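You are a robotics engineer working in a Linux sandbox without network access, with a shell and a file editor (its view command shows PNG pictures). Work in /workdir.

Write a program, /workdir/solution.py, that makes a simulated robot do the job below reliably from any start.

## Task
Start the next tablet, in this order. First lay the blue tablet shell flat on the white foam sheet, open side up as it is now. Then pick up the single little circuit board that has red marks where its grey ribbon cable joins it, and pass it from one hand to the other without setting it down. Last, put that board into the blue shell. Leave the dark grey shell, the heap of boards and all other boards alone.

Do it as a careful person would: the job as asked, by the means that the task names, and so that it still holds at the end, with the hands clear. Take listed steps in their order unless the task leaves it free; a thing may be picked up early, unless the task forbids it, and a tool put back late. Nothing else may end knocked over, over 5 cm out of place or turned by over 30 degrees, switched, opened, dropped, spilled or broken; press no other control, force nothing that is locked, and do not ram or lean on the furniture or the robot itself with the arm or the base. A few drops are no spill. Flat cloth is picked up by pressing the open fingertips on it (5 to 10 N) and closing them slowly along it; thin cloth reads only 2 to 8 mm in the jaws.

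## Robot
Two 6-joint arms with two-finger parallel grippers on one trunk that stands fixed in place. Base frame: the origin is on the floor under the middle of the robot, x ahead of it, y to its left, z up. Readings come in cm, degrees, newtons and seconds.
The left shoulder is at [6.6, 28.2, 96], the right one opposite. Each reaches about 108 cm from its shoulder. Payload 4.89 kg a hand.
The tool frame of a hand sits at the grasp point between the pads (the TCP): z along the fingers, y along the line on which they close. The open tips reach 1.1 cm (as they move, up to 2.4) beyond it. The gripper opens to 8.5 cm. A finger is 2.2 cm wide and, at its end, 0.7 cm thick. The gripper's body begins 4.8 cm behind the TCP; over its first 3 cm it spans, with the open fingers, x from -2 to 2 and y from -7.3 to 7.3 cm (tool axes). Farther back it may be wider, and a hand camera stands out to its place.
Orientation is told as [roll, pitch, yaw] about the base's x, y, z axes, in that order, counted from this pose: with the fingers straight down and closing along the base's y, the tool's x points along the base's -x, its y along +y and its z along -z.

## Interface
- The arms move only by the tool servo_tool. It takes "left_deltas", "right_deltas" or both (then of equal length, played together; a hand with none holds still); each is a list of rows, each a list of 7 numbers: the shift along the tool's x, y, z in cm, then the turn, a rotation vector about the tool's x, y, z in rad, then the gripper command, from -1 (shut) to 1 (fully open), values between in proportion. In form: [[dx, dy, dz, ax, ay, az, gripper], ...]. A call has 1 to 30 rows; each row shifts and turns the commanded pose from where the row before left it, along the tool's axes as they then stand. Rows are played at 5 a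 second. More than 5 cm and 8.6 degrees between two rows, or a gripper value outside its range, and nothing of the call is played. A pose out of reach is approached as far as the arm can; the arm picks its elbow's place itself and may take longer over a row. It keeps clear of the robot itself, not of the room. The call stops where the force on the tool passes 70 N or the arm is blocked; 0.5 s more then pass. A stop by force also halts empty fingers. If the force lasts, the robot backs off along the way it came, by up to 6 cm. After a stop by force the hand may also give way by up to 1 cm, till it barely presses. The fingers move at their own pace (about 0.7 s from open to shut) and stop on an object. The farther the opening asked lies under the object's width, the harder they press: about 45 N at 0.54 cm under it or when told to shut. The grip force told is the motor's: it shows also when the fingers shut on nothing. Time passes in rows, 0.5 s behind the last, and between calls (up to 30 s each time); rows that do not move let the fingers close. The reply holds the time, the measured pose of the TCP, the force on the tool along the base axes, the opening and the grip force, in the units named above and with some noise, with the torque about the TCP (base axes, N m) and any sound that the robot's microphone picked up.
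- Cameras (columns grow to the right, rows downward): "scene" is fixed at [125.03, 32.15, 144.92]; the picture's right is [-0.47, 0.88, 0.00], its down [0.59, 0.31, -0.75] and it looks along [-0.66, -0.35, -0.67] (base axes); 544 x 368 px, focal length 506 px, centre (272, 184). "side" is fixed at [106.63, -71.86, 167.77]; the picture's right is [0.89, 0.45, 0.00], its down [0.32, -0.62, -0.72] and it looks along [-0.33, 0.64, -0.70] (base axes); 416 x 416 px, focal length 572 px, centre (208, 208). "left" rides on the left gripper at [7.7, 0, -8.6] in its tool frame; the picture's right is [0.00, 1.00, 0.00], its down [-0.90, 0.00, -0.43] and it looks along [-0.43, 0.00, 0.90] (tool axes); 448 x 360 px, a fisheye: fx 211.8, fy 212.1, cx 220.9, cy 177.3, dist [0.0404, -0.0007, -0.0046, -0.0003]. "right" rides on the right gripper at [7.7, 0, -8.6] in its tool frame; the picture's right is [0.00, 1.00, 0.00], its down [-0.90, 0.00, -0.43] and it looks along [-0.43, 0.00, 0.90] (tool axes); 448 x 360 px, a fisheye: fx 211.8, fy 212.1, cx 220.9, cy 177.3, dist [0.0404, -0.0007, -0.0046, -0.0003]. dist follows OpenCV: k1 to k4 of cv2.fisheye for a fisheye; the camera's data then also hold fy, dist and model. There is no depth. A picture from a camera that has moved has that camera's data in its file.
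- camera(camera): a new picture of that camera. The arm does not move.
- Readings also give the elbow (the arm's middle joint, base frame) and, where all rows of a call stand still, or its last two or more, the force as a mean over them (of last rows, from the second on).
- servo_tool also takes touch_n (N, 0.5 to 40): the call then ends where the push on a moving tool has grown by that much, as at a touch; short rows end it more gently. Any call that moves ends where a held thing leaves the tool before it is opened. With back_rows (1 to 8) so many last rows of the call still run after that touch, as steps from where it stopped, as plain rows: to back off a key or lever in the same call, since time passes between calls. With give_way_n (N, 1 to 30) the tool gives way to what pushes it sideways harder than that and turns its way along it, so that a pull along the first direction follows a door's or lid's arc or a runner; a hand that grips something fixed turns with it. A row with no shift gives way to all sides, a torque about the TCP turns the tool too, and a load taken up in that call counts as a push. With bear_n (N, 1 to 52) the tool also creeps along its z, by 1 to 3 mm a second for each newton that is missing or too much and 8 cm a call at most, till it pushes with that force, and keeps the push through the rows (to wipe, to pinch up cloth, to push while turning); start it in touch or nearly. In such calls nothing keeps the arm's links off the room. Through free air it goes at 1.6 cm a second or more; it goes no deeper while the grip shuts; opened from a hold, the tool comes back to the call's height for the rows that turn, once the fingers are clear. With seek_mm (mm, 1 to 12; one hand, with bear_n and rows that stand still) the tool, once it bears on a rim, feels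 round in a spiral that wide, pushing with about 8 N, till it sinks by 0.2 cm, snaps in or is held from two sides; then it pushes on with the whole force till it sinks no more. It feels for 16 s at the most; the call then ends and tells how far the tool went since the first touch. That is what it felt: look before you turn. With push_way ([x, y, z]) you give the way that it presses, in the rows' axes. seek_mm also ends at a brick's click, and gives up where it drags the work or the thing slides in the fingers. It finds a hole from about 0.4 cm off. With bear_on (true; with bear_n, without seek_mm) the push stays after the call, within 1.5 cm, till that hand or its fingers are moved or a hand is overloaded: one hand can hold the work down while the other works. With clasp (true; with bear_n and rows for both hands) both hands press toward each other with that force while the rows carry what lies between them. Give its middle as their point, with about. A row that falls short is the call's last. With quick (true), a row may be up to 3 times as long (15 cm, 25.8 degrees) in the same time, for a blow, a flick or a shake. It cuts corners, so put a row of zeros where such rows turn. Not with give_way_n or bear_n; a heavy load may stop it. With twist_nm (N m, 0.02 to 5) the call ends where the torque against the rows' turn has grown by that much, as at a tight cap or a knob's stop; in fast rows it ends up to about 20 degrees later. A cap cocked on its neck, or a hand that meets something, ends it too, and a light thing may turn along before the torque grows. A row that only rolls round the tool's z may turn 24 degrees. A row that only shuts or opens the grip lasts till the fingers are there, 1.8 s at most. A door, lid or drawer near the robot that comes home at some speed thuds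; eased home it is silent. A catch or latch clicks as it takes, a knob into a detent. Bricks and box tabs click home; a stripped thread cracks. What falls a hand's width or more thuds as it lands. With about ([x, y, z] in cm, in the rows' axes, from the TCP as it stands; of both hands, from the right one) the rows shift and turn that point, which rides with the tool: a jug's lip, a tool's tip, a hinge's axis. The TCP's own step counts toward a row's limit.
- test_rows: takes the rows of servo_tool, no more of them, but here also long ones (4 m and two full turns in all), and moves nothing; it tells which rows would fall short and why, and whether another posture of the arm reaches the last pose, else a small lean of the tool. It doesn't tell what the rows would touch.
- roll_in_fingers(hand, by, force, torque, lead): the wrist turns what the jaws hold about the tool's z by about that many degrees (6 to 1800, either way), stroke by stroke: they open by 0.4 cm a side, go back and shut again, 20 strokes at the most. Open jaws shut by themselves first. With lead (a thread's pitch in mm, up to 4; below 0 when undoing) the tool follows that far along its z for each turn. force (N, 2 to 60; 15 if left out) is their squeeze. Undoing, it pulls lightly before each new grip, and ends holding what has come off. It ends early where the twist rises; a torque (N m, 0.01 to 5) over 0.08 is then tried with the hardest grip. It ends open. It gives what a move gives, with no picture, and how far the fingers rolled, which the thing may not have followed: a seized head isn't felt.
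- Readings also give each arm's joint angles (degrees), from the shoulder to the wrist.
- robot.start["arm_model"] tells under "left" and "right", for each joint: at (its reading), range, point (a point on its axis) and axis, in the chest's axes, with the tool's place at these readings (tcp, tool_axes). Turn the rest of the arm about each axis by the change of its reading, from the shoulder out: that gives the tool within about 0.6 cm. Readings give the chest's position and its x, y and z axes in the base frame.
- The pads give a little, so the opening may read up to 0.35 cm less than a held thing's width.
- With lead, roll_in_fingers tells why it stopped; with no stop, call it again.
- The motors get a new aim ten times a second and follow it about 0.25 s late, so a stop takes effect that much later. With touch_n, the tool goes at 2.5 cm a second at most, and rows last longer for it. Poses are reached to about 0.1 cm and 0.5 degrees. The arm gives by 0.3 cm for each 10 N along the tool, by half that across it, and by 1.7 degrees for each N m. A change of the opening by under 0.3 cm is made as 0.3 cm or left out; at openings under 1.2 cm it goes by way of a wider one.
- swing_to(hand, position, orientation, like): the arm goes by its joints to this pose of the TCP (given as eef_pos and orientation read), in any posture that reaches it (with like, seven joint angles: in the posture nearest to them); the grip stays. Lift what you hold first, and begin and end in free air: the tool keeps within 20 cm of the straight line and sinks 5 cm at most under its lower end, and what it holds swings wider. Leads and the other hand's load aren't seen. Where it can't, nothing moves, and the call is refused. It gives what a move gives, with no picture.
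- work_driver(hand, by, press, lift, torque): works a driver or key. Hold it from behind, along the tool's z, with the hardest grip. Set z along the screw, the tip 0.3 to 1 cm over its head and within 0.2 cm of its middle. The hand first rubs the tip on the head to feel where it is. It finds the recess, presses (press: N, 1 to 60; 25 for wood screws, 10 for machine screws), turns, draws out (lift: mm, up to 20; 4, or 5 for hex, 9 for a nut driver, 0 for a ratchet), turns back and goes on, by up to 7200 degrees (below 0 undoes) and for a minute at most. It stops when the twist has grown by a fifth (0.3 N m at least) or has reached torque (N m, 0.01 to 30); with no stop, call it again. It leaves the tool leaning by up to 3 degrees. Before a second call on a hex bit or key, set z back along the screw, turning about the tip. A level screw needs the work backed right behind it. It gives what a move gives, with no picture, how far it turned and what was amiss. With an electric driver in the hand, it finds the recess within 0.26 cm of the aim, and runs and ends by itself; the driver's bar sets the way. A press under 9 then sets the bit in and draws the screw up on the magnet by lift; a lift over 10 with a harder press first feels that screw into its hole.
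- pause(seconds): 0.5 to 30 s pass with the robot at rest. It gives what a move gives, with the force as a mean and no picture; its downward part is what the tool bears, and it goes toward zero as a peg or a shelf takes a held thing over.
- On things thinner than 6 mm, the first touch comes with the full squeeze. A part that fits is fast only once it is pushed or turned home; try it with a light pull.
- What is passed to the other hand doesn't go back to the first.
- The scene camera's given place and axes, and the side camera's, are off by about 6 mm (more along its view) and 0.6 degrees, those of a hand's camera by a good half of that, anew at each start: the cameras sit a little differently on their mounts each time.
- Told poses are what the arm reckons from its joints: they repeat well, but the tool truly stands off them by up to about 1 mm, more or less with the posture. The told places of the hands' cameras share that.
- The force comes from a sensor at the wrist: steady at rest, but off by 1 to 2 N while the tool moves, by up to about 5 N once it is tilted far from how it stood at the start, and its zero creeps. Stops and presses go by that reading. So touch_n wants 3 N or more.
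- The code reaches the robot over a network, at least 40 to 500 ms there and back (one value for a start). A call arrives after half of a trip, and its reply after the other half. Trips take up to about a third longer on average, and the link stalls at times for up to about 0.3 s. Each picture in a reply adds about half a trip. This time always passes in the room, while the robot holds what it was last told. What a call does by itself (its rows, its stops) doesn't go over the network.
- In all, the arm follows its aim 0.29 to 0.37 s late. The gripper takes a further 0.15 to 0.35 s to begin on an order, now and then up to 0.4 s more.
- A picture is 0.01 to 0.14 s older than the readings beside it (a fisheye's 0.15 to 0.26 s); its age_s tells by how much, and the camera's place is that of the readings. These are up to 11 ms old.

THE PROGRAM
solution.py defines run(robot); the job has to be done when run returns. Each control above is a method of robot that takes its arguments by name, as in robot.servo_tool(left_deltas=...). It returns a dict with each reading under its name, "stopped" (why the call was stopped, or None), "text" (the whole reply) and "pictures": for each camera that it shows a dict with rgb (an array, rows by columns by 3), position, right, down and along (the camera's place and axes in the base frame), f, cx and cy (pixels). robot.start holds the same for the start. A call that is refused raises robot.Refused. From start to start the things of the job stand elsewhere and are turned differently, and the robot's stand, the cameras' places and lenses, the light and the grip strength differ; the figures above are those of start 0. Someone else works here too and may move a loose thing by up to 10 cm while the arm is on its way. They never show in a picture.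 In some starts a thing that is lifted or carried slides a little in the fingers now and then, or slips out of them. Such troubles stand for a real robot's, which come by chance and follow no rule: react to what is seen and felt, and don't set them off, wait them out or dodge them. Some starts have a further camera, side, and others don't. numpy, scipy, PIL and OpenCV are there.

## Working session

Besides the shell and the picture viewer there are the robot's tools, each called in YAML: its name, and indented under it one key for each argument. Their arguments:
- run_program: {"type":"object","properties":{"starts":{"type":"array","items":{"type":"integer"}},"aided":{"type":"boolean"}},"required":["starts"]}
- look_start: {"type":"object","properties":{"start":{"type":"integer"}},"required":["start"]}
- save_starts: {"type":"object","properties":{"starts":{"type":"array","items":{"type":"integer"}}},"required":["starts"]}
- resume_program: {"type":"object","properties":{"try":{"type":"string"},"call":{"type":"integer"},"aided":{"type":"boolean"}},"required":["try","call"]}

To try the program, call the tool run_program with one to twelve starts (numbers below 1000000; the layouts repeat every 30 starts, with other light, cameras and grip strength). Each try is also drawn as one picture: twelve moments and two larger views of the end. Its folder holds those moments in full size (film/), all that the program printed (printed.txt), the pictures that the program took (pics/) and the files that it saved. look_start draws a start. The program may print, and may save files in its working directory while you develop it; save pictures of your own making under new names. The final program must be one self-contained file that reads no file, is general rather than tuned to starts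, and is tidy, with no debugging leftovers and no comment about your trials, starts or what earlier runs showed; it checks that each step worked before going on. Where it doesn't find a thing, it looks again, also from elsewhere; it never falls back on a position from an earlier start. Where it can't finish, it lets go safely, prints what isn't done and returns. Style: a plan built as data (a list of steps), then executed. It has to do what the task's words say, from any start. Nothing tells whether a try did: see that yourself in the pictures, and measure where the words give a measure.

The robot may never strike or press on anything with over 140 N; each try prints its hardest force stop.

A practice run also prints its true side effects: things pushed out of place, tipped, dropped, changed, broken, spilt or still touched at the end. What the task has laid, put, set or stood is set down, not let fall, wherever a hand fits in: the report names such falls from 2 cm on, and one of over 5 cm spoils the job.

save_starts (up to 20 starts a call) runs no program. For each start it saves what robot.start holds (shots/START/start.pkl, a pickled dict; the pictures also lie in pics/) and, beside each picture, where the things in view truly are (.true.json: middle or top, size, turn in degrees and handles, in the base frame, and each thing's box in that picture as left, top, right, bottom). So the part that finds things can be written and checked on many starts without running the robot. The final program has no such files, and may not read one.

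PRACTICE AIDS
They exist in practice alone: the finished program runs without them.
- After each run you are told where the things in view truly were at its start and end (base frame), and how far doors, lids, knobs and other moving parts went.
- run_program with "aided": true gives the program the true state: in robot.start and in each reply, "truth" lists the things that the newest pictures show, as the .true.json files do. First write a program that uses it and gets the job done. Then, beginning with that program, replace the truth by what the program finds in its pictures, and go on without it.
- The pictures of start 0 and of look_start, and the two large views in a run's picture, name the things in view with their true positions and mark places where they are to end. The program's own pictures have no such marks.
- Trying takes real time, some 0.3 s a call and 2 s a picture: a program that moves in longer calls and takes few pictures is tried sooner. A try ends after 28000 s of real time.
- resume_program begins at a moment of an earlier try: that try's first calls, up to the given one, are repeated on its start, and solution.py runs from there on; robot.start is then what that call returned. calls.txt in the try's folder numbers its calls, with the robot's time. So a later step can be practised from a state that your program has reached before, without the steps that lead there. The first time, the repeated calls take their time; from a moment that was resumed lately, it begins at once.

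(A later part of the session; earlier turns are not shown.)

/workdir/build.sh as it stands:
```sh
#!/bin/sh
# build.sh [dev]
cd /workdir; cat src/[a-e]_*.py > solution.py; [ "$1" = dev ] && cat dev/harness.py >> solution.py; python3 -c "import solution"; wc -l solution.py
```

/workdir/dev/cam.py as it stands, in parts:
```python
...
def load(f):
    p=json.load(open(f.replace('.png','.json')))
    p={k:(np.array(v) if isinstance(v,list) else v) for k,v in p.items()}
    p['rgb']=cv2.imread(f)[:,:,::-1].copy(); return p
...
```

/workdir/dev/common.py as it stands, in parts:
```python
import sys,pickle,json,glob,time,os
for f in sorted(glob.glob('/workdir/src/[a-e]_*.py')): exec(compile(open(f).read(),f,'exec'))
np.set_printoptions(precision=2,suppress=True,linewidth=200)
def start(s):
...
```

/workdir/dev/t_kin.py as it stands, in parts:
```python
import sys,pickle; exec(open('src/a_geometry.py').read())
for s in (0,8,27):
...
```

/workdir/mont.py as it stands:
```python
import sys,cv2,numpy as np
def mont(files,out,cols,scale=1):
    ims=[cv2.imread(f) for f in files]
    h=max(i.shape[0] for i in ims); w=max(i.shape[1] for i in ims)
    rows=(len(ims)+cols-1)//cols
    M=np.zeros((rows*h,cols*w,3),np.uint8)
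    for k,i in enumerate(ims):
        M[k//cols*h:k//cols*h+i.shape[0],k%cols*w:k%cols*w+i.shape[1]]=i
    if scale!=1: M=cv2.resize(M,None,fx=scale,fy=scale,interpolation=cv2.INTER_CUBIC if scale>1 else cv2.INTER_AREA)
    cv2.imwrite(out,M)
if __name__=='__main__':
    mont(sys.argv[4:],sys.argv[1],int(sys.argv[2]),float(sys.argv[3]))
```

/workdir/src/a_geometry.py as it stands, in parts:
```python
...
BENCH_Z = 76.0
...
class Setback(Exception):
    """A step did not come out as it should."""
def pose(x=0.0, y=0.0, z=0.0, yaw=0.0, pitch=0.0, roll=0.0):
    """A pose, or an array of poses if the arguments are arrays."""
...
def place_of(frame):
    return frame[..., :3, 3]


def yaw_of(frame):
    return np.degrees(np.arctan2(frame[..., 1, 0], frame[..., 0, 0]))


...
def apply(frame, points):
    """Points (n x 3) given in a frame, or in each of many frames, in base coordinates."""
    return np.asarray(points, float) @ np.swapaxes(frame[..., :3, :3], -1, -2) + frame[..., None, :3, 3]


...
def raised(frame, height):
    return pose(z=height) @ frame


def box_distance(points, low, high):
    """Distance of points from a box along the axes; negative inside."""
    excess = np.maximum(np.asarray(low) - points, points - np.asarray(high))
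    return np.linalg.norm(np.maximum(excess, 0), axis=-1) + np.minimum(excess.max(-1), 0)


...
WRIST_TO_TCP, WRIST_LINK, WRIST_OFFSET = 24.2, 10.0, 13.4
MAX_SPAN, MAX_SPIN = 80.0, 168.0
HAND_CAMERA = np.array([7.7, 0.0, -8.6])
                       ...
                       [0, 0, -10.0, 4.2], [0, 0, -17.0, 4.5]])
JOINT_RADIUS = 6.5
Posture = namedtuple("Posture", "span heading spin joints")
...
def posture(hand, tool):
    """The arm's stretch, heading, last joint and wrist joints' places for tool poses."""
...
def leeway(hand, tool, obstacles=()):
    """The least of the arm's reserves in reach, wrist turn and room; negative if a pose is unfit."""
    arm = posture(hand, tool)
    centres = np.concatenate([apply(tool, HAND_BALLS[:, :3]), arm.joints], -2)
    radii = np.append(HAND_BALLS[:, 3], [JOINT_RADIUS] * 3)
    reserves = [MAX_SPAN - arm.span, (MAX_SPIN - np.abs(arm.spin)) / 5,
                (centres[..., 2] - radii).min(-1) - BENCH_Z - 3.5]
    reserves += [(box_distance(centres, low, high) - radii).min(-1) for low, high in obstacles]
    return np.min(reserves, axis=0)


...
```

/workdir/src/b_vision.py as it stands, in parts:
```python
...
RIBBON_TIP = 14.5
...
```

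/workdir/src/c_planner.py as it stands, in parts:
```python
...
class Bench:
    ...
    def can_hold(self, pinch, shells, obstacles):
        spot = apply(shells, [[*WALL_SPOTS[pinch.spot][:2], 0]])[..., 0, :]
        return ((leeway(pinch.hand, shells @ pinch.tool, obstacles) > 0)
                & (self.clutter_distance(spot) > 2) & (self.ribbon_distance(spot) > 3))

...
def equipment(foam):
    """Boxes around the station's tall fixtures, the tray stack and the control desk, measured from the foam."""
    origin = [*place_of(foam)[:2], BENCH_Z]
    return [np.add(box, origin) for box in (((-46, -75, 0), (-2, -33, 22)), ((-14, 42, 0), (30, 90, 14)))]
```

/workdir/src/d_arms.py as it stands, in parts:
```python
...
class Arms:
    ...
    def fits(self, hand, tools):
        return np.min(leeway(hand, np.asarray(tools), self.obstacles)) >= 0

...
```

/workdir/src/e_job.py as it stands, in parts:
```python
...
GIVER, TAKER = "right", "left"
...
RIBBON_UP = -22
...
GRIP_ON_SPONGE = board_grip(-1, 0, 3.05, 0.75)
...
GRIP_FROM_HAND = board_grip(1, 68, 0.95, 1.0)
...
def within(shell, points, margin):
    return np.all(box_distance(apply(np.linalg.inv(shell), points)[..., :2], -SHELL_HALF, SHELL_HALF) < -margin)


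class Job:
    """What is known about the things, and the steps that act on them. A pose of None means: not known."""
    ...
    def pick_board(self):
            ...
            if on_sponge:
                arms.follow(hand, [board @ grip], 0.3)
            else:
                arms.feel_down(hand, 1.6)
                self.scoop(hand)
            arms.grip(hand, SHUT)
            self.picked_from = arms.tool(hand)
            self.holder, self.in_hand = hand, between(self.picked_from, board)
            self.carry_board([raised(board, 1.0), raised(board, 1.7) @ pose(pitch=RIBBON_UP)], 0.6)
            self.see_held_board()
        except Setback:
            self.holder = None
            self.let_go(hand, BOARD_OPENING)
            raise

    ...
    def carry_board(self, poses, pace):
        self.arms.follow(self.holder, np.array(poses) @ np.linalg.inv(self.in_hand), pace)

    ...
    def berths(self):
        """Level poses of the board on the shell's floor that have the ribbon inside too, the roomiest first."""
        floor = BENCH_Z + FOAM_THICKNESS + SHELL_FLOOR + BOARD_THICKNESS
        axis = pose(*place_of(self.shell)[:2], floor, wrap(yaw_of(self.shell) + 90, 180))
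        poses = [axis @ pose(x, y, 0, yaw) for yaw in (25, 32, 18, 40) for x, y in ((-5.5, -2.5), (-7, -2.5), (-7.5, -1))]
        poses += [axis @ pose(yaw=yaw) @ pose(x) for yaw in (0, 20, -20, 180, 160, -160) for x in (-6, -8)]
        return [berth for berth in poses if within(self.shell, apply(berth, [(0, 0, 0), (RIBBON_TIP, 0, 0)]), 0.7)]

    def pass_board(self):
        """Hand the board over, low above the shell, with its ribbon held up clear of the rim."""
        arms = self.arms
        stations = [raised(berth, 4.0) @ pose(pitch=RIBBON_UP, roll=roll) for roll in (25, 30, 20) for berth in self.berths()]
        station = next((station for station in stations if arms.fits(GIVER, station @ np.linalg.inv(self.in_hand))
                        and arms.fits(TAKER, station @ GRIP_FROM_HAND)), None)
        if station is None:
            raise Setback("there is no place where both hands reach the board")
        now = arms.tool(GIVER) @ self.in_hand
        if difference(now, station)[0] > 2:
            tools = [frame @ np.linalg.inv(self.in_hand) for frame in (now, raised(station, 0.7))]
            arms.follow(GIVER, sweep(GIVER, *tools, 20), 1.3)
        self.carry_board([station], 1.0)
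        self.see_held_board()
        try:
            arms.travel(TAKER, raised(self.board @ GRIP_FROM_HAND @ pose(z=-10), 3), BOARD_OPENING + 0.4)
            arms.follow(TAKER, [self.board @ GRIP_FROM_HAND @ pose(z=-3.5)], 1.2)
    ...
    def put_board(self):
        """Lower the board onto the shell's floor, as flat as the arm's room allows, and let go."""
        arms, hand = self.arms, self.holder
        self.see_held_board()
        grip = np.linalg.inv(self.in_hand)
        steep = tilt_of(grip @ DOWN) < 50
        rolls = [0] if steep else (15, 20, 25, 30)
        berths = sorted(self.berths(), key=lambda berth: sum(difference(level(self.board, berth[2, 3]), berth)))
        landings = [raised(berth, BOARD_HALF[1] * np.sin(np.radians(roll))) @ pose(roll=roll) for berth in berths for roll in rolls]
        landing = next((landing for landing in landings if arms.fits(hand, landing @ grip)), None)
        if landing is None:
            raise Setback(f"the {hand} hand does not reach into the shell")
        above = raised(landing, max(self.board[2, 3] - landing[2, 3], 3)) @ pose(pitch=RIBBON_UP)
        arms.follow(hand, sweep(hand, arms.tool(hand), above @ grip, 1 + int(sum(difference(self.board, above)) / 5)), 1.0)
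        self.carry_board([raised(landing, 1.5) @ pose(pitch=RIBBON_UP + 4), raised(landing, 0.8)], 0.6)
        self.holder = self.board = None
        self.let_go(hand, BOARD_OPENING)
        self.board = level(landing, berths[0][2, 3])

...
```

```bash
cd /workdir; python3 - <<'EOF'
exec(open('/workdir/dev/common.py').read())
class R: start=pickle.load(open('/workdir/shots/0/start.pkl','rb'))
for fx,fy in ((92.1,-13.3),(92.1,-3.3),(102.1,-13.3)):
    j=Job(R); j.foam=pose(fx,fy,76); j.shell=pose(fx,fy,76.6,90); o=equipment(j.foam); print(o[0].tolist())
    for yaw in (25,35,45):
     for roll in (25,20):
      for x,y in((-5.5,-2.5),(-7,-1)):
        S=pose(fx+x,fy+y,80.8,yaw)@pose(pitch=RIBBON_UP,roll=roll); T=S@GRIP_ON_SPONGE; a=posture('right',T); b=posture('left',S@GRIP_FROM_HAND)
        print(yaw,roll,x,y,a.span.round(1),a.spin.round(),a.joints.round(1).tolist(),(box_distance(a.joints,*o[0])-6.5).round(1),'B',b.span.round(1),b.spin.round(),b.joints[:,2])
EOF
python3 mont.py v/a.png 2 1.6 runs/009_start4/pics/{024_scene,025_side}.png
```

```text
[[46.099999999999994, -88.3, 76.0], [90.1, -46.3, 98.0]]
25 25 -5.5 -2.5 68.2 119.0 [[84.3, -30.9, 101.7], [74.4, -30.6, 100.4], [74.0, -44.0, 100.4]] [ 9.4  9.4 -3.2] B 71.4 136.0 [99.04 91.88 91.88]
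25 25 -7 -1 66.9 118.0 [[82.8, -29.4, 101.7], [72.9, -29.3, 100.3], [72.8, -42.7, 100.3]] [10.8 10.7 -2.2] B 69.3 136.0 [99.04 91.89 91.89]
25 20 -5.5 -2.5 67.4 117.0 [[83.1, -29.2, 102.7], [73.3, -29.1, 100.7], [73.2, -42.5, 100.7]] [11.2 10.9 -1.8] B 70.9 136.0 [97.46 89.89 89.89]
25 20 -7 -1 66.1 115.0 [[81.6, -27.7, 102.7], [71.8, -27.8, 100.6], [72.0, -41.2, 100.6]] [12.7 12.2 -0.8] B 68.8 136.0 [97.46 89.91 89.91]
35 25 -5.5 -2.5 70.8 131.0 [[86.9, -31.0, 101.7], [77.0, -30.7, 101.5], [76.5, -44.1, 101.5]] [ 9.2  9.5 -2.4] B 71.4 145.0 [99.04 91.71 91.71]
35 25 -7 -1 69.5 130.0 [[85.4, -29.5, 101.7], [75.5, -29.4, 101.4], [75.3, -42.8, 101.4]] [10.7 10.7 -1.6] B 69.3 144.0 [99.04 91.71 91.71]
35 20 -5.5 -2.5 69.6 128.0 [[85.5, -29.6, 102.7], [75.5, -29.5, 101.7], [75.4, -42.9, 101.7]] [10.8 10.7 -1.5] B 70.7 145.0 [97.46 89.68 89.68]
35 20 -7 -1 68.4 127.0 [[84.0, -28.1, 102.7], [74.0, -28.2, 101.6], [74.1, -41.6, 101.6]] [12.3 12.  -0.6] B 68.6 144.0 [97.46 89.68 89.68]
45 25 -5.5 -2.5 73.6 143.0 [[89.6, -30.7, 101.7], [79.6, -30.5, 102.6], [79.3, -43.9, 102.6]] [ 9.5 10.  -1.3] B 71.9 153.0 [99.04 91.7  91.7 ]
45 25 -7 -1 72.3 142.0 [[88.1, -29.2, 101.7], [78.1, -29.2, 102.5], [78.0, -42.6, 102.5]] [11.  11.2 -0.7] B 69.8 153.0 [99.04 91.7  91.7 ]
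45 20 -5.5 -2.5 72.0 140.0 [[87.9, -29.6, 102.7], [77.9, -29.5, 102.7], [77.7, -42.9, 102.7]] [10.9 11.  -0.7] B 71.1 153.0 [97.46 89.62 89.62]
45 20 -7 -1 70.8 138.0 [[86.4, -28.1, 102.7], [76.4, -28.1, 102.5], [76.5, -41.5, 102.5]] [12.3 12.2  0.1] B 69.0 152.0 [97.46 89.62 89.62]
[[46.099999999999994, -78.3, 76.0], [90.1, -36.3, 98.0]]
25 25 -5.5 -2.5 70.3 111.0 [[84.3, -20.9, 101.7], [74.6, -21.8, 99.6], [75.9, -35.1, 99.6]] [ 9.4  8.1 -4.5] B 66.1 131.0 [99.04 92.06 92.06]
25 25 -7 -1 69.3 110.0 [[82.8, -19.4, 101.7], [73.1, -20.5, 99.5], [74.7, -33.8, 99.5]] [10.8  9.4 -3.6] B 64.0 130.0 [99.04 92.09 92.09]
25 20 -5.5 -2.5 69.7 109.0 [[83.1, -19.2, 102.7], [73.5, -20.4, 100.1], [75.1, -33.7, 100.1]] [11.2  9.6 -3.1] B 65.7 131.0 [97.46 90.11 90.11]
25 20 -7 -1 68.7 107.0 [[81.6, -17.7, 102.7], [72.0, -19.1, 100.0], [73.9, -32.3, 100.0]] [12.7 10.9 -2. ] B 63.6 131.0 [97.46 90.14 90.14]
35 25 -5.5 -2.5 72.7 123.0 [[86.9, -21.0, 101.7], [77.0, -21.9, 100.7], [78.3, -35.3, 100.7]] [ 9.2  8.1 -3.6] B 65.8 140.0 [99.04 91.78 91.78]
35 25 -7 -1 71.7 122.0 [[85.4, -19.5, 101.7], [75.6, -20.6, 100.6], [77.1, -34.0, 100.6]] [10.7  9.4 -3. ] B 63.7 139.0 [99.04 91.79 91.79]
35 20 -5.5 -2.5 71.8 120.0 [[85.5, -19.6, 102.7], [75.7, -20.7, 101.0], [77.2, -34.0, 101.0]] [10.8  9.4 -2.7] B 65.2 140.0 [97.46 89.78 89.78]
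35 20 -7 -1 70.8 119.0 [[84.0, -18.1, 102.7], [74.2, -19.4, 100.9], [76.0, -32.7, 100.9]] [12.3 10.7 -1.9] B 63.1 139.0 [97.46 89.79 89.79]
45 25 -5.5 -2.5 75.4 135.0 [[89.6, -20.7, 101.7], [79.6, -21.7, 101.8], [80.9, -35.0, 101.8]] [ 9.5  8.6 -2.5] B 66.1 149.0 [99.04 91.69 91.69]
45 25 -7 -1 74.3 133.0 [[88.1, -19.2, 101.7], [78.1, -20.4, 101.7], [79.7, -33.7, 101.7]] [11.   9.9 -2. ] B 63.9 148.0 [99.04 91.69 91.69]
45 20 -5.5 -2.5 74.1 132.0 [[87.9, -19.6, 102.7], [78.0, -20.7, 102.0], [79.4, -34.0, 102.0]] [10.9  9.6 -1.9] B 65.3 148.0 [97.46 89.63 89.63]
45 20 -7 -1 73.1 130.0 [[86.4, -18.1, 102.7], [76.5, -19.4, 101.9], [78.2, -32.7, 101.9]] [12.3 10.9 -1.2] B 63.2 148.0 [97.46 89.64 89.64]
[[56.099999999999994, -88.3, 76.0], [100.1, -46.3, 98.0]]
25 25 -5.5 -2.5 78.2 119.0 [[94.3, -30.9, 101.7], [84.4, -30.6, 100.4], [84.0, -44.0, 100.4]] [ 9.4  9.4 -3.2] B 79.9 134.0 [99.04 91.94 91.94]
25 25 -7 -1 76.9 118.0 [[92.8, -29.4, 101.7], [82.9, -29.3, 100.3], [82.8, -42.7, 100.3]] [10.8 10.7 -2.2] B 77.8 134.0 [99.04 91.96 91.96]
25 20 -5.5 -2.5 77.3 117.0 [[93.1, -29.2, 102.7], [83.3, -29.1, 100.7], [83.2, -42.5, 100.7]] [11.2 10.9 -1.8] B 79.5 135.0 [97.46 89.96 89.96]
25 20 -7 -1 76.1 115.0 [[91.6, -27.7, 102.7], [81.8, -27.8, 100.7], [81.9, -41.2, 100.7]] [12.7 12.2 -0.7] B 77.4 134.0 [97.46 89.98 89.98]
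35 25 -5.5 -2.5 80.8 131.0 [[96.9, -31.0, 101.7], [87.0, -30.8, 101.5], [86.6, -44.2, 101.5]] [ 9.2  9.4 -2.4] B 79.7 143.0 [99.04 91.73 91.73]
35 25 -7 -1 79.5 130.0 [[95.4, -29.5, 101.7], [85.5, -29.4, 101.4], [85.3, -42.8, 101.4]] [10.7 10.7 -1.7] B 77.6 142.0 [99.04 91.74 91.74]
35 20 -5.5 -2.5 79.6 128.0 [[95.5, -29.6, 102.7], [85.5, -29.5, 101.7], [85.4, -42.9, 101.7]] [10.8 10.7 -1.5] B 79.1 143.0 [97.46 89.71 89.71]
35 20 -7 -1 78.3 127.0 [[94.0, -28.1, 102.7], [84.0, -28.2, 101.6], [84.1, -41.6, 101.6]] [12.3 12.  -0.6] B 77.0 142.0 [97.46 89.72 89.72]
45 25 -5.5 -2.5 83.6 143.0 [[99.6, -30.7, 101.7], [89.6, -30.5, 102.6], [89.3, -43.9, 102.6]] [ 9.5  9.9 -1.3] B 80.1 151.0 [99.04 91.69 91.69]
45 25 -7 -1 82.3 142.0 [[98.1, -29.2, 101.7], [88.1, -29.2, 102.5], [88.0, -42.6, 102.5]] [11.  11.2 -0.7] B 78.0 151.0 [99.04 91.69 91.69]
45 20 -5.5 -2.5 82.0 140.0 [[97.9, -29.6, 102.7], [87.9, -29.5, 102.6], [87.7, -42.9, 102.6]] [10.9 11.  -0.7] B 79.3 151.0 [97.46 89.62 89.62]
45 20 -7 -1 80.7 138.0 [[96.4, -28.1, 102.7], [86.4, -28.1, 102.6], [86.5, -41.5, 102.6]] [12.3 12.2  0.1] B 77.2 150.0 [97.46 89.62 89.62]
```

View /workdir/v/a.png

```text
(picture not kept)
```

```bash
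cd /workdir; python3 - <<'EOF'
def sub(f,a,b):
    s=open(f).read(); assert a in s,(f,a); open(f,'w').write(s.replace(a,b))
sub('src/a_geometry.py','JOINT_RADIUS = 6.5','JOINT_RADIUS = 5.5')
sub('src/c_planner.py','((-46, -75, 0), (-2, -33, 22))','((-46, -75, 0), (-2, -33.7, 21))')
sub('src/e_job.py','''        stations = [raised(berth, 4.0) @ pose(pitch=RIBBON_UP, roll=roll) for roll in (25, 30, 20) for berth in self.berths()]
        station = next((station for station in stations if arms.fits(GIVER, station @ np.linalg.inv(self.in_hand))
                        and arms.fits(TAKER, station @ GRIP_FROM_HAND)), None)
        if station is None:
            raise Setback("there is no place where both hands reach the board")
''','''        stations = np.array([raised(berth, 3.8) @ pose(pitch=RIBBON_UP, roll=roll)
                             for berth in self.berths() for roll in (18, 14, 22, 10)])
        room = np.minimum(leeway(GIVER, stations @ np.linalg.inv(self.in_hand), arms.obstacles),
                          leeway(TAKER, stations @ GRIP_FROM_HAND, arms.obstacles))
        if room.max() < 0:
            raise Setback("there is no place where both hands reach the board")
        station = stations[np.argmax(np.minimum(room, 2))]
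''')
sub('src/e_job.py','(15, 20, 25, 30)','(15, 18, 21, 25, 30)')
sub('src/a_geometry.py','MAX_SPAN, MAX_SPIN = 80.0, 168.0','MAX_SPAN, MAX_SPIN = 80.0, 170.0')
EOF
python3 - <<'EOF'
exec(open('/workdir/dev/common.py').read())
class R: start=pickle.load(open('/workdir/shots/0/start.pkl','rb'))
for fx in (92.1,97.1,102.1):
  for fy in (-13.3,-8.3,-3.3):
    j=Job(R); j.foam=pose(fx,fy,76); j.shell=pose(fx,fy,76.6,90); o=j.arms.obstacles=equipment(j.foam)
    C=[(b,r) for b in j.berths() for r in (18,14,22,10)]
    S=np.array([raised(b,3.8)@pose(pitch=RIBBON_UP,roll=r) for b,r in C])
    a=leeway('right',S@GRIP_ON_SPONGE,o); b=leeway('left',S@GRIP_FROM_HAND,o); k=np.argmax(np.minimum(np.minimum(a,b),2)); B,r=C[k]
    bd=pose(fx-25.1,fy-2.7,79.5,90); p=posture('right',bd@GRIP_ON_SPONGE)
    print(fx,fy,place_of(B)-[fx,fy,0],yaw_of(B).round(),r,a[k].round(1),b[k].round(1),[leeway('left',raised(B,2.2*np.sin(np.radians(r)))@pose(roll=r)@GRIP_FROM_HAND,o).round(1).item() for r in (15,18,21,25)],'pick',leeway('right',bd@GRIP_ON_SPONGE,o).round(1),p.spin.round(),p.joints[2], 'pitched', leeway('right',raised(bd,1.7)@pose(pitch=-22)@GRIP_ON_SPONGE,o).round(1))
EOF
```

```text
92.1 -13.3 [-6.    0.   76.68] 0.0 22 2.8 2.5 [-1.7, -0.9, -0.2, 0.8] pick 0.2 169.0 [ 61.72 -31.07 105.31] pitched -1.4
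92.1 -8.3 [-6.    0.   76.68] 0.0 22 2.4 2.5 [-1.7, -0.9, -0.2, 0.8] pick 1.0 165.0 [ 62.82 -26.55 105.31] pitched -0.5
92.1 -3.3 [-5.64  2.05 76.68] -20.0 22 2.8 2.5 [-1.7, -0.9, -0.2, 0.2] pick 1.8 161.0 [ 63.89 -21.94 105.31] pitched 0.4
97.1 -13.3 [-6.    0.   76.68] 0.0 22 2.8 2.5 [-1.7, -1.3, -1.6, -2.0] pick 0.1 170.0 [ 66.51 -30.98 105.31] pitched -1.5
97.1 -8.3 [-6.    0.   76.68] 0.0 22 2.4 2.5 [-1.7, -0.9, -0.2, -0.0] pick 0.8 166.0 [ 67.54 -26.44 105.31] pitched -0.6
97.1 -3.3 [-5.64  2.05 76.68] -20.0 22 2.8 2.5 [-5.2, -5.0, -4.8, -4.7] pick 1.6 162.0 [ 68.55 -21.82 105.31] pitched 0.3
102.1 -13.3 [-7.5  -1.   76.68] 18.0 18 2.0 1.9 [-1.7, -0.9, -1.1, -1.7] pick -0.1 170.0 [ 71.34 -30.89 105.31] pitched -1.5
102.1 -8.3 [-8.    0.   76.68] 0.0 22 2.5 2.5 [-2.0, -2.2, -2.4, -2.8] pick 0.7 167.0 [ 72.3  -26.34 105.31] pitched -0.7
102.1 -3.3 [-6.    0.   76.68] 0.0 22 2.0 2.5 [-2.4, -2.5, -2.8, -3.1] pick 1.4 163.0 [ 73.25 -21.72 105.31] pitched 0.1
```

```bash
cd /workdir; cat > dev/sub.py <<'EOF'
def sub(f,a,b,n=1):
    f='/workdir/src/'+{'a':'a_geometry.py','b':'b_vision.py','c':'c_planner.py','d':'d_arms.py','e':'e_job.py'}.get(f,f)
    s=open(f).read(); assert s.count(a)==n,(f,s.count(a),a); open(f,'w').write(s.replace(a,b))
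EOF
python3 - <<'EOF'
exec(open('/workdir/dev/sub.py').read())
sub('a','MAX_SPAN, MAX_SPIN = 80.0, 170.0','MAX_SPAN, MAX_SPIN = 80.5, 172.0')
sub('a','- BENCH_Z - 3.5]','- BENCH_Z - 2.5]')
sub('c','obstacles) > 0)','obstacles) > 0.8)')
sub('e','''        stations = np.array([raised(berth, 3.8) @ pose(pitch=RIBBON_UP, roll=roll)
                             for berth in self.berths() for roll in (18, 14, 22, 10)])
        room = np.minimum(leeway(GIVER, stations @ np.linalg.inv(self.in_hand), arms.obstacles),
                          leeway(TAKER, stations @ GRIP_FROM_HAND, arms.obstacles))
        if room.max() < 0:
            raise Setback("there is no place where both hands reach the board")
        station = stations[np.argmax(np.minimum(room, 2))]
''','''        berths = np.array(self.berths())[:, None]
        stations = raised(berths, 3.8) @ pose(pitch=RIBBON_UP, roll=[18, 14, 22, 10])
        room = np.minimum(leeway(GIVER, stations @ np.linalg.inv(self.in_hand), arms.obstacles),
                          leeway(TAKER, stations @ GRIP_FROM_HAND, arms.obstacles))
        room = np.minimum(room, 1 + leeway(TAKER, raised(berths, 0.8) @ pose(roll=21) @ GRIP_FROM_HAND, arms.obstacles))
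        if room.max() < 0:
            raise Setback("there is no place where both hands reach the board")
        station = stations.reshape(-1, 4, 4)[np.argmax(np.minimum(room, 1.5))]
''')
sub('e','''        poses = [axis @ pose(x, y, 0, yaw) for yaw in (25, 32, 18, 40) for x, y in ((-5.5, -2.5), (-7, -2.5), (-7.5, -1))]
        poses += [axis @ pose(yaw=yaw) @ pose(x) for yaw in (0, 20, -20, 180, 160, -160) for x in (-6, -8)]
        return [berth for berth in poses if within(self.shell, apply(berth, [(0, 0, 0), (RIBBON_TIP, 0, 0)]), 0.7)]
''','''        poses = [axis @ pose(x, y, 0, yaw) for x, y in ((-6, -1), (-6, 0.5), (-7.5, -1), (-7.5, 0.5), (-6, 2), (-7.5, -2.5))
                 for yaw in (15, 8, 22, 0, -10, 30)]
        return [berth for berth in poses if within(self.shell, apply(berth, [(RIBBON_TIP, 0, 0)]), 2)]
''')
sub('e','''            self.carry_board([raised(board, 1.0), raised(board, 1.7) @ pose(pitch=RIBBON_UP)], 0.6)
''','''            unwind = -10 * np.sign(posture(hand, self.picked_from).spin)
            self.carry_board([raised(board, 1.0), raised(board, 1.7) @ pose(yaw=unwind, pitch=RIBBON_UP)], 0.6)
''')
EOF
python3 - <<'EOF'
exec(open('/workdir/dev/common.py').read())
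class R: start=pickle.load(open('/workdir/shots/0/start.pkl','rb'))
for fx in (92.1,97.1,102.1):
  for fy in (-13.3,-8.3,-3.3):
    j=Job(R); j.foam=pose(fx,fy,76); j.shell=pose(fx,fy,76.6,90); o=j.arms.obstacles=equipment(j.foam)
    B=np.array(j.berths())[:,None]; rolls=[18,14,22,10]
    S=raised(B,3.8)@pose(pitch=RIBBON_UP,roll=rolls)
    a=leeway('right',S@GRIP_ON_SPONGE,o); b=leeway('left',S@GRIP_FROM_HAND,o); room=np.minimum(np.minimum(a,b),1+leeway('left',raised(B,.8)@pose(roll=21)@GRIP_FROM_HAND,o))
    k=np.unravel_index(np.argmax(np.minimum(room,1.5)),room.shape); B=B[k[0],0]
    bd=pose(fx-25.1,fy-2.7,79.5,90)
    print(fx,fy,place_of(B)-[fx,fy,0],yaw_of(B).round(),rolls[k[1]],a[k].round(1),b[k].round(1),[leeway('left',raised(B,2.2*np.sin(np.radians(r)))@pose(roll=r)@GRIP_FROM_HAND,o).round(1).item() for r in (15,18,21,25)],'pick',leeway('right',bd@GRIP_ON_SPONGE,o).round(1), leeway('right',raised(bd,1.7)@pose(yaw=-10,pitch=-22)@GRIP_ON_SPONGE,o).round(1))
EOF
./build.sh dev
```

```text
92.1 -13.3 [-6.   -1.   76.68] 15.0 18 2.2 2.9 [-0.7, 0.1, 0.8, 1.8] pick 0.6 1.1
92.1 -8.3 [-6.   -1.   76.68] 15.0 18 1.5 2.9 [-0.7, 0.1, 0.8, 1.8] pick 1.4 2.1
92.1 -3.3 [-6.   -1.   76.68] 15.0 14 2.5 2.1 [-0.7, 0.1, 0.8, 1.8] pick 2.2 3.0
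97.1 -13.3 [-6.   -1.   76.68] 15.0 18 2.2 2.9 [-0.7, 0.1, 0.8, 1.5] pick 0.5 1.1
97.1 -8.3 [-6.   -1.   76.68] 15.0 18 1.6 2.9 [-0.7, 0.1, 0.8, 1.8] pick 1.2 2.0
97.1 -3.3 [-6.   -1.   76.68] 15.0 14 2.6 2.1 [-0.7, 0.1, 0.8, 1.8] pick 2.0 2.8
102.1 -13.3 [-7.5  -2.5  76.68] 30.0 14 1.8 2.1 [-0.7, 0.1, 0.6, -0.0] pick 0.3 1.0
102.1 -8.3 [-6.   -1.   76.68] 22.0 14 2.6 2.1 [-0.7, 0.1, 0.8, 0.4] pick 1.1 1.9
102.1 -3.3 [-6.   -1.   76.68] 15.0 14 2.7 2.1 [-0.7, 0.1, 0.8, 0.9] pick 1.8 2.7
1149 solution.py
```

run_program:
  starts: [0]
  aided: true

```text
start 0: the program ran to its end; ended at 185 s after 85 calls; force stops 0; side effects: none; picture: runs/011_start0/film.png
truly, at the start (base frame, cm): tablet shell middle [68.5, 9.0, 76.4], turned -163.0 degrees; foam sheet middle [97.1, -8.3, 76.0], its own corners [[81.8, 1.4, 76.1], [83.9, -17.3, 76.1], [112.4, -18.0, 75.8], [110.3, 0.8, 75.8]], 100% lying open; returned board middle [72.0, -11.0, 79.4], turned 90.0 degrees; screw shaker middle [69.0, 33.5, 77.5], turned -70.0 degrees; earth cord middle [70.8, -19.7, 76.2]; sponge middle [72.0, -11.0, 77.6]; ribbon cable middle [72.0, -6.4, 79.2], turned to 2.0 degrees (shut 0.0, open 120.0); emergency stop middle [93.1, 41.5, 84.6], slid to 0.0 (shut 0.0, open 0.6); ribbon cable middle [72.0, 0.1, 78.5], turned to 8.3 degrees (shut 0.0, open 120.0); strap snap middle [80.2, -18.2, 77.0], turned 134.0 degrees; belt stop button middle [92.5, 49.7, 82.2], slid to -0.0 (shut 0.0, open 0.4); steel bracket middle [74.9, -47.4, 96.6], turned -115.0 degrees; wrist strap middle [82.8, -20.9, 77.1], its own corners [[80.4, -18.7, 76.1], [80.7, -18.4, 76.1], [80.7, -18.4, 78.2], [80.5, -18.7, 78.2]], 17% lying open; tweezer leg middle [71.5, -52.4, 96.9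], turned to -0.0 degrees (shut 0.0, open 3.0); belt start button middle [92.5, 54.7, 82.2], slid to -0.0 (shut 0.0, open 0.4); ribbon cable middle [80.4, -33.8, 77.5], turned to -8.6 degrees (shut 0.0, open 120.0)
truly, at the end (base frame, cm): tablet shell middle [97.2, -8.2, 76.5], turned -91.0 degrees; foam sheet middle [97.1, -8.3, 76.0], its own corners [[81.8, 1.4, 76.1], [83.9, -17.3, 76.1], [112.4, -18.0, 75.8], [110.3, 0.8, 75.8]], 100% lying open; returned board middle [91.2, -9.7, 76.5], turned 18.0 degrees; steel bracket middle [74.9, -47.4, 96.6], turned -115.0 degrees; screw shaker middle [69.0, 33.5, 77.5], turned -70.0 degrees; tweezer leg middle [71.5, -52.4, 96.9], turned to -0.0 degrees (shut 0.0, open 3.0); tweezers middle [71.8, -52.4, 96.9], turned -56.0 degrees; earth cord middle [70.8, -19.7, 76.2]; sponge middle [72.0, -11.0, 77.6]; ribbon cable middle [77.4, -37.6, 76.7], turned to -0.7 degrees (shut 0.0, open 120.0); cover tray middle [74.0, -58.2, 94.4], turned 91.0 degrees; ribbon cable middle [77.2, -38.6, 76.1], turned to -0.4 degrees (shut 0.0, open 120.0); ribbon cable middle [80.4, -33.8, 77.5], turned to -8.6 degrees (shut 0.0, open 120.0); strap snap middle [80.2, -18.2, 77.0], turned 134.0 degrees; ribbon cable middle [78.6, -35.8, 76.1], turned to -0.9 degrees (shut 0.0, open 120.0); ribbon cable middle [79.1, -37.9, 76.8], turned to -3.1 degrees (shut 0.0, open 120.0)
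truly, parts that move: ribbon cable turns from 0 (shut) to 120 (open) degrees: 2 at the start, 2 to 2.4 on the way, 2.4 at the end; emergency stop slides from 0 (shut) to 6 (open) mm: 0 at the start, 0 to 0 on the way, 0 at the end; ribbon cable turns from 0 (shut) to 120 (open) degrees: 8.3 at the start, 8.3 to 8.7 on the way, 8.7 at the end; belt stop button slides from 0 (shut) to 4 (open) mm: -0 at the start, -0 to -0 on the way, -0 at the end; tweezer leg turns from 0 (shut) to 3 (open) degrees: -0 at the start, -0 to -0 on the way, -0 at the end; belt start button slides from 0 (shut) to 4 (open) mm: -0 at the start, -0 to -0 on the way, -0 at the end; ribbon cable turns from 0 (shut) to 120 (open) degrees: -8.6 at the start, -8.6 to -8.6 on the way, -8.6 at the end; ribbon cable turns from 0 (shut) to 120 (open) degrees: -0.7 at the start, -0.7 to -0.7 on the way, -0.7 at the end
Done: the shell lies on the foam, and the board, passed from hand to hand, lies in the shell.
```

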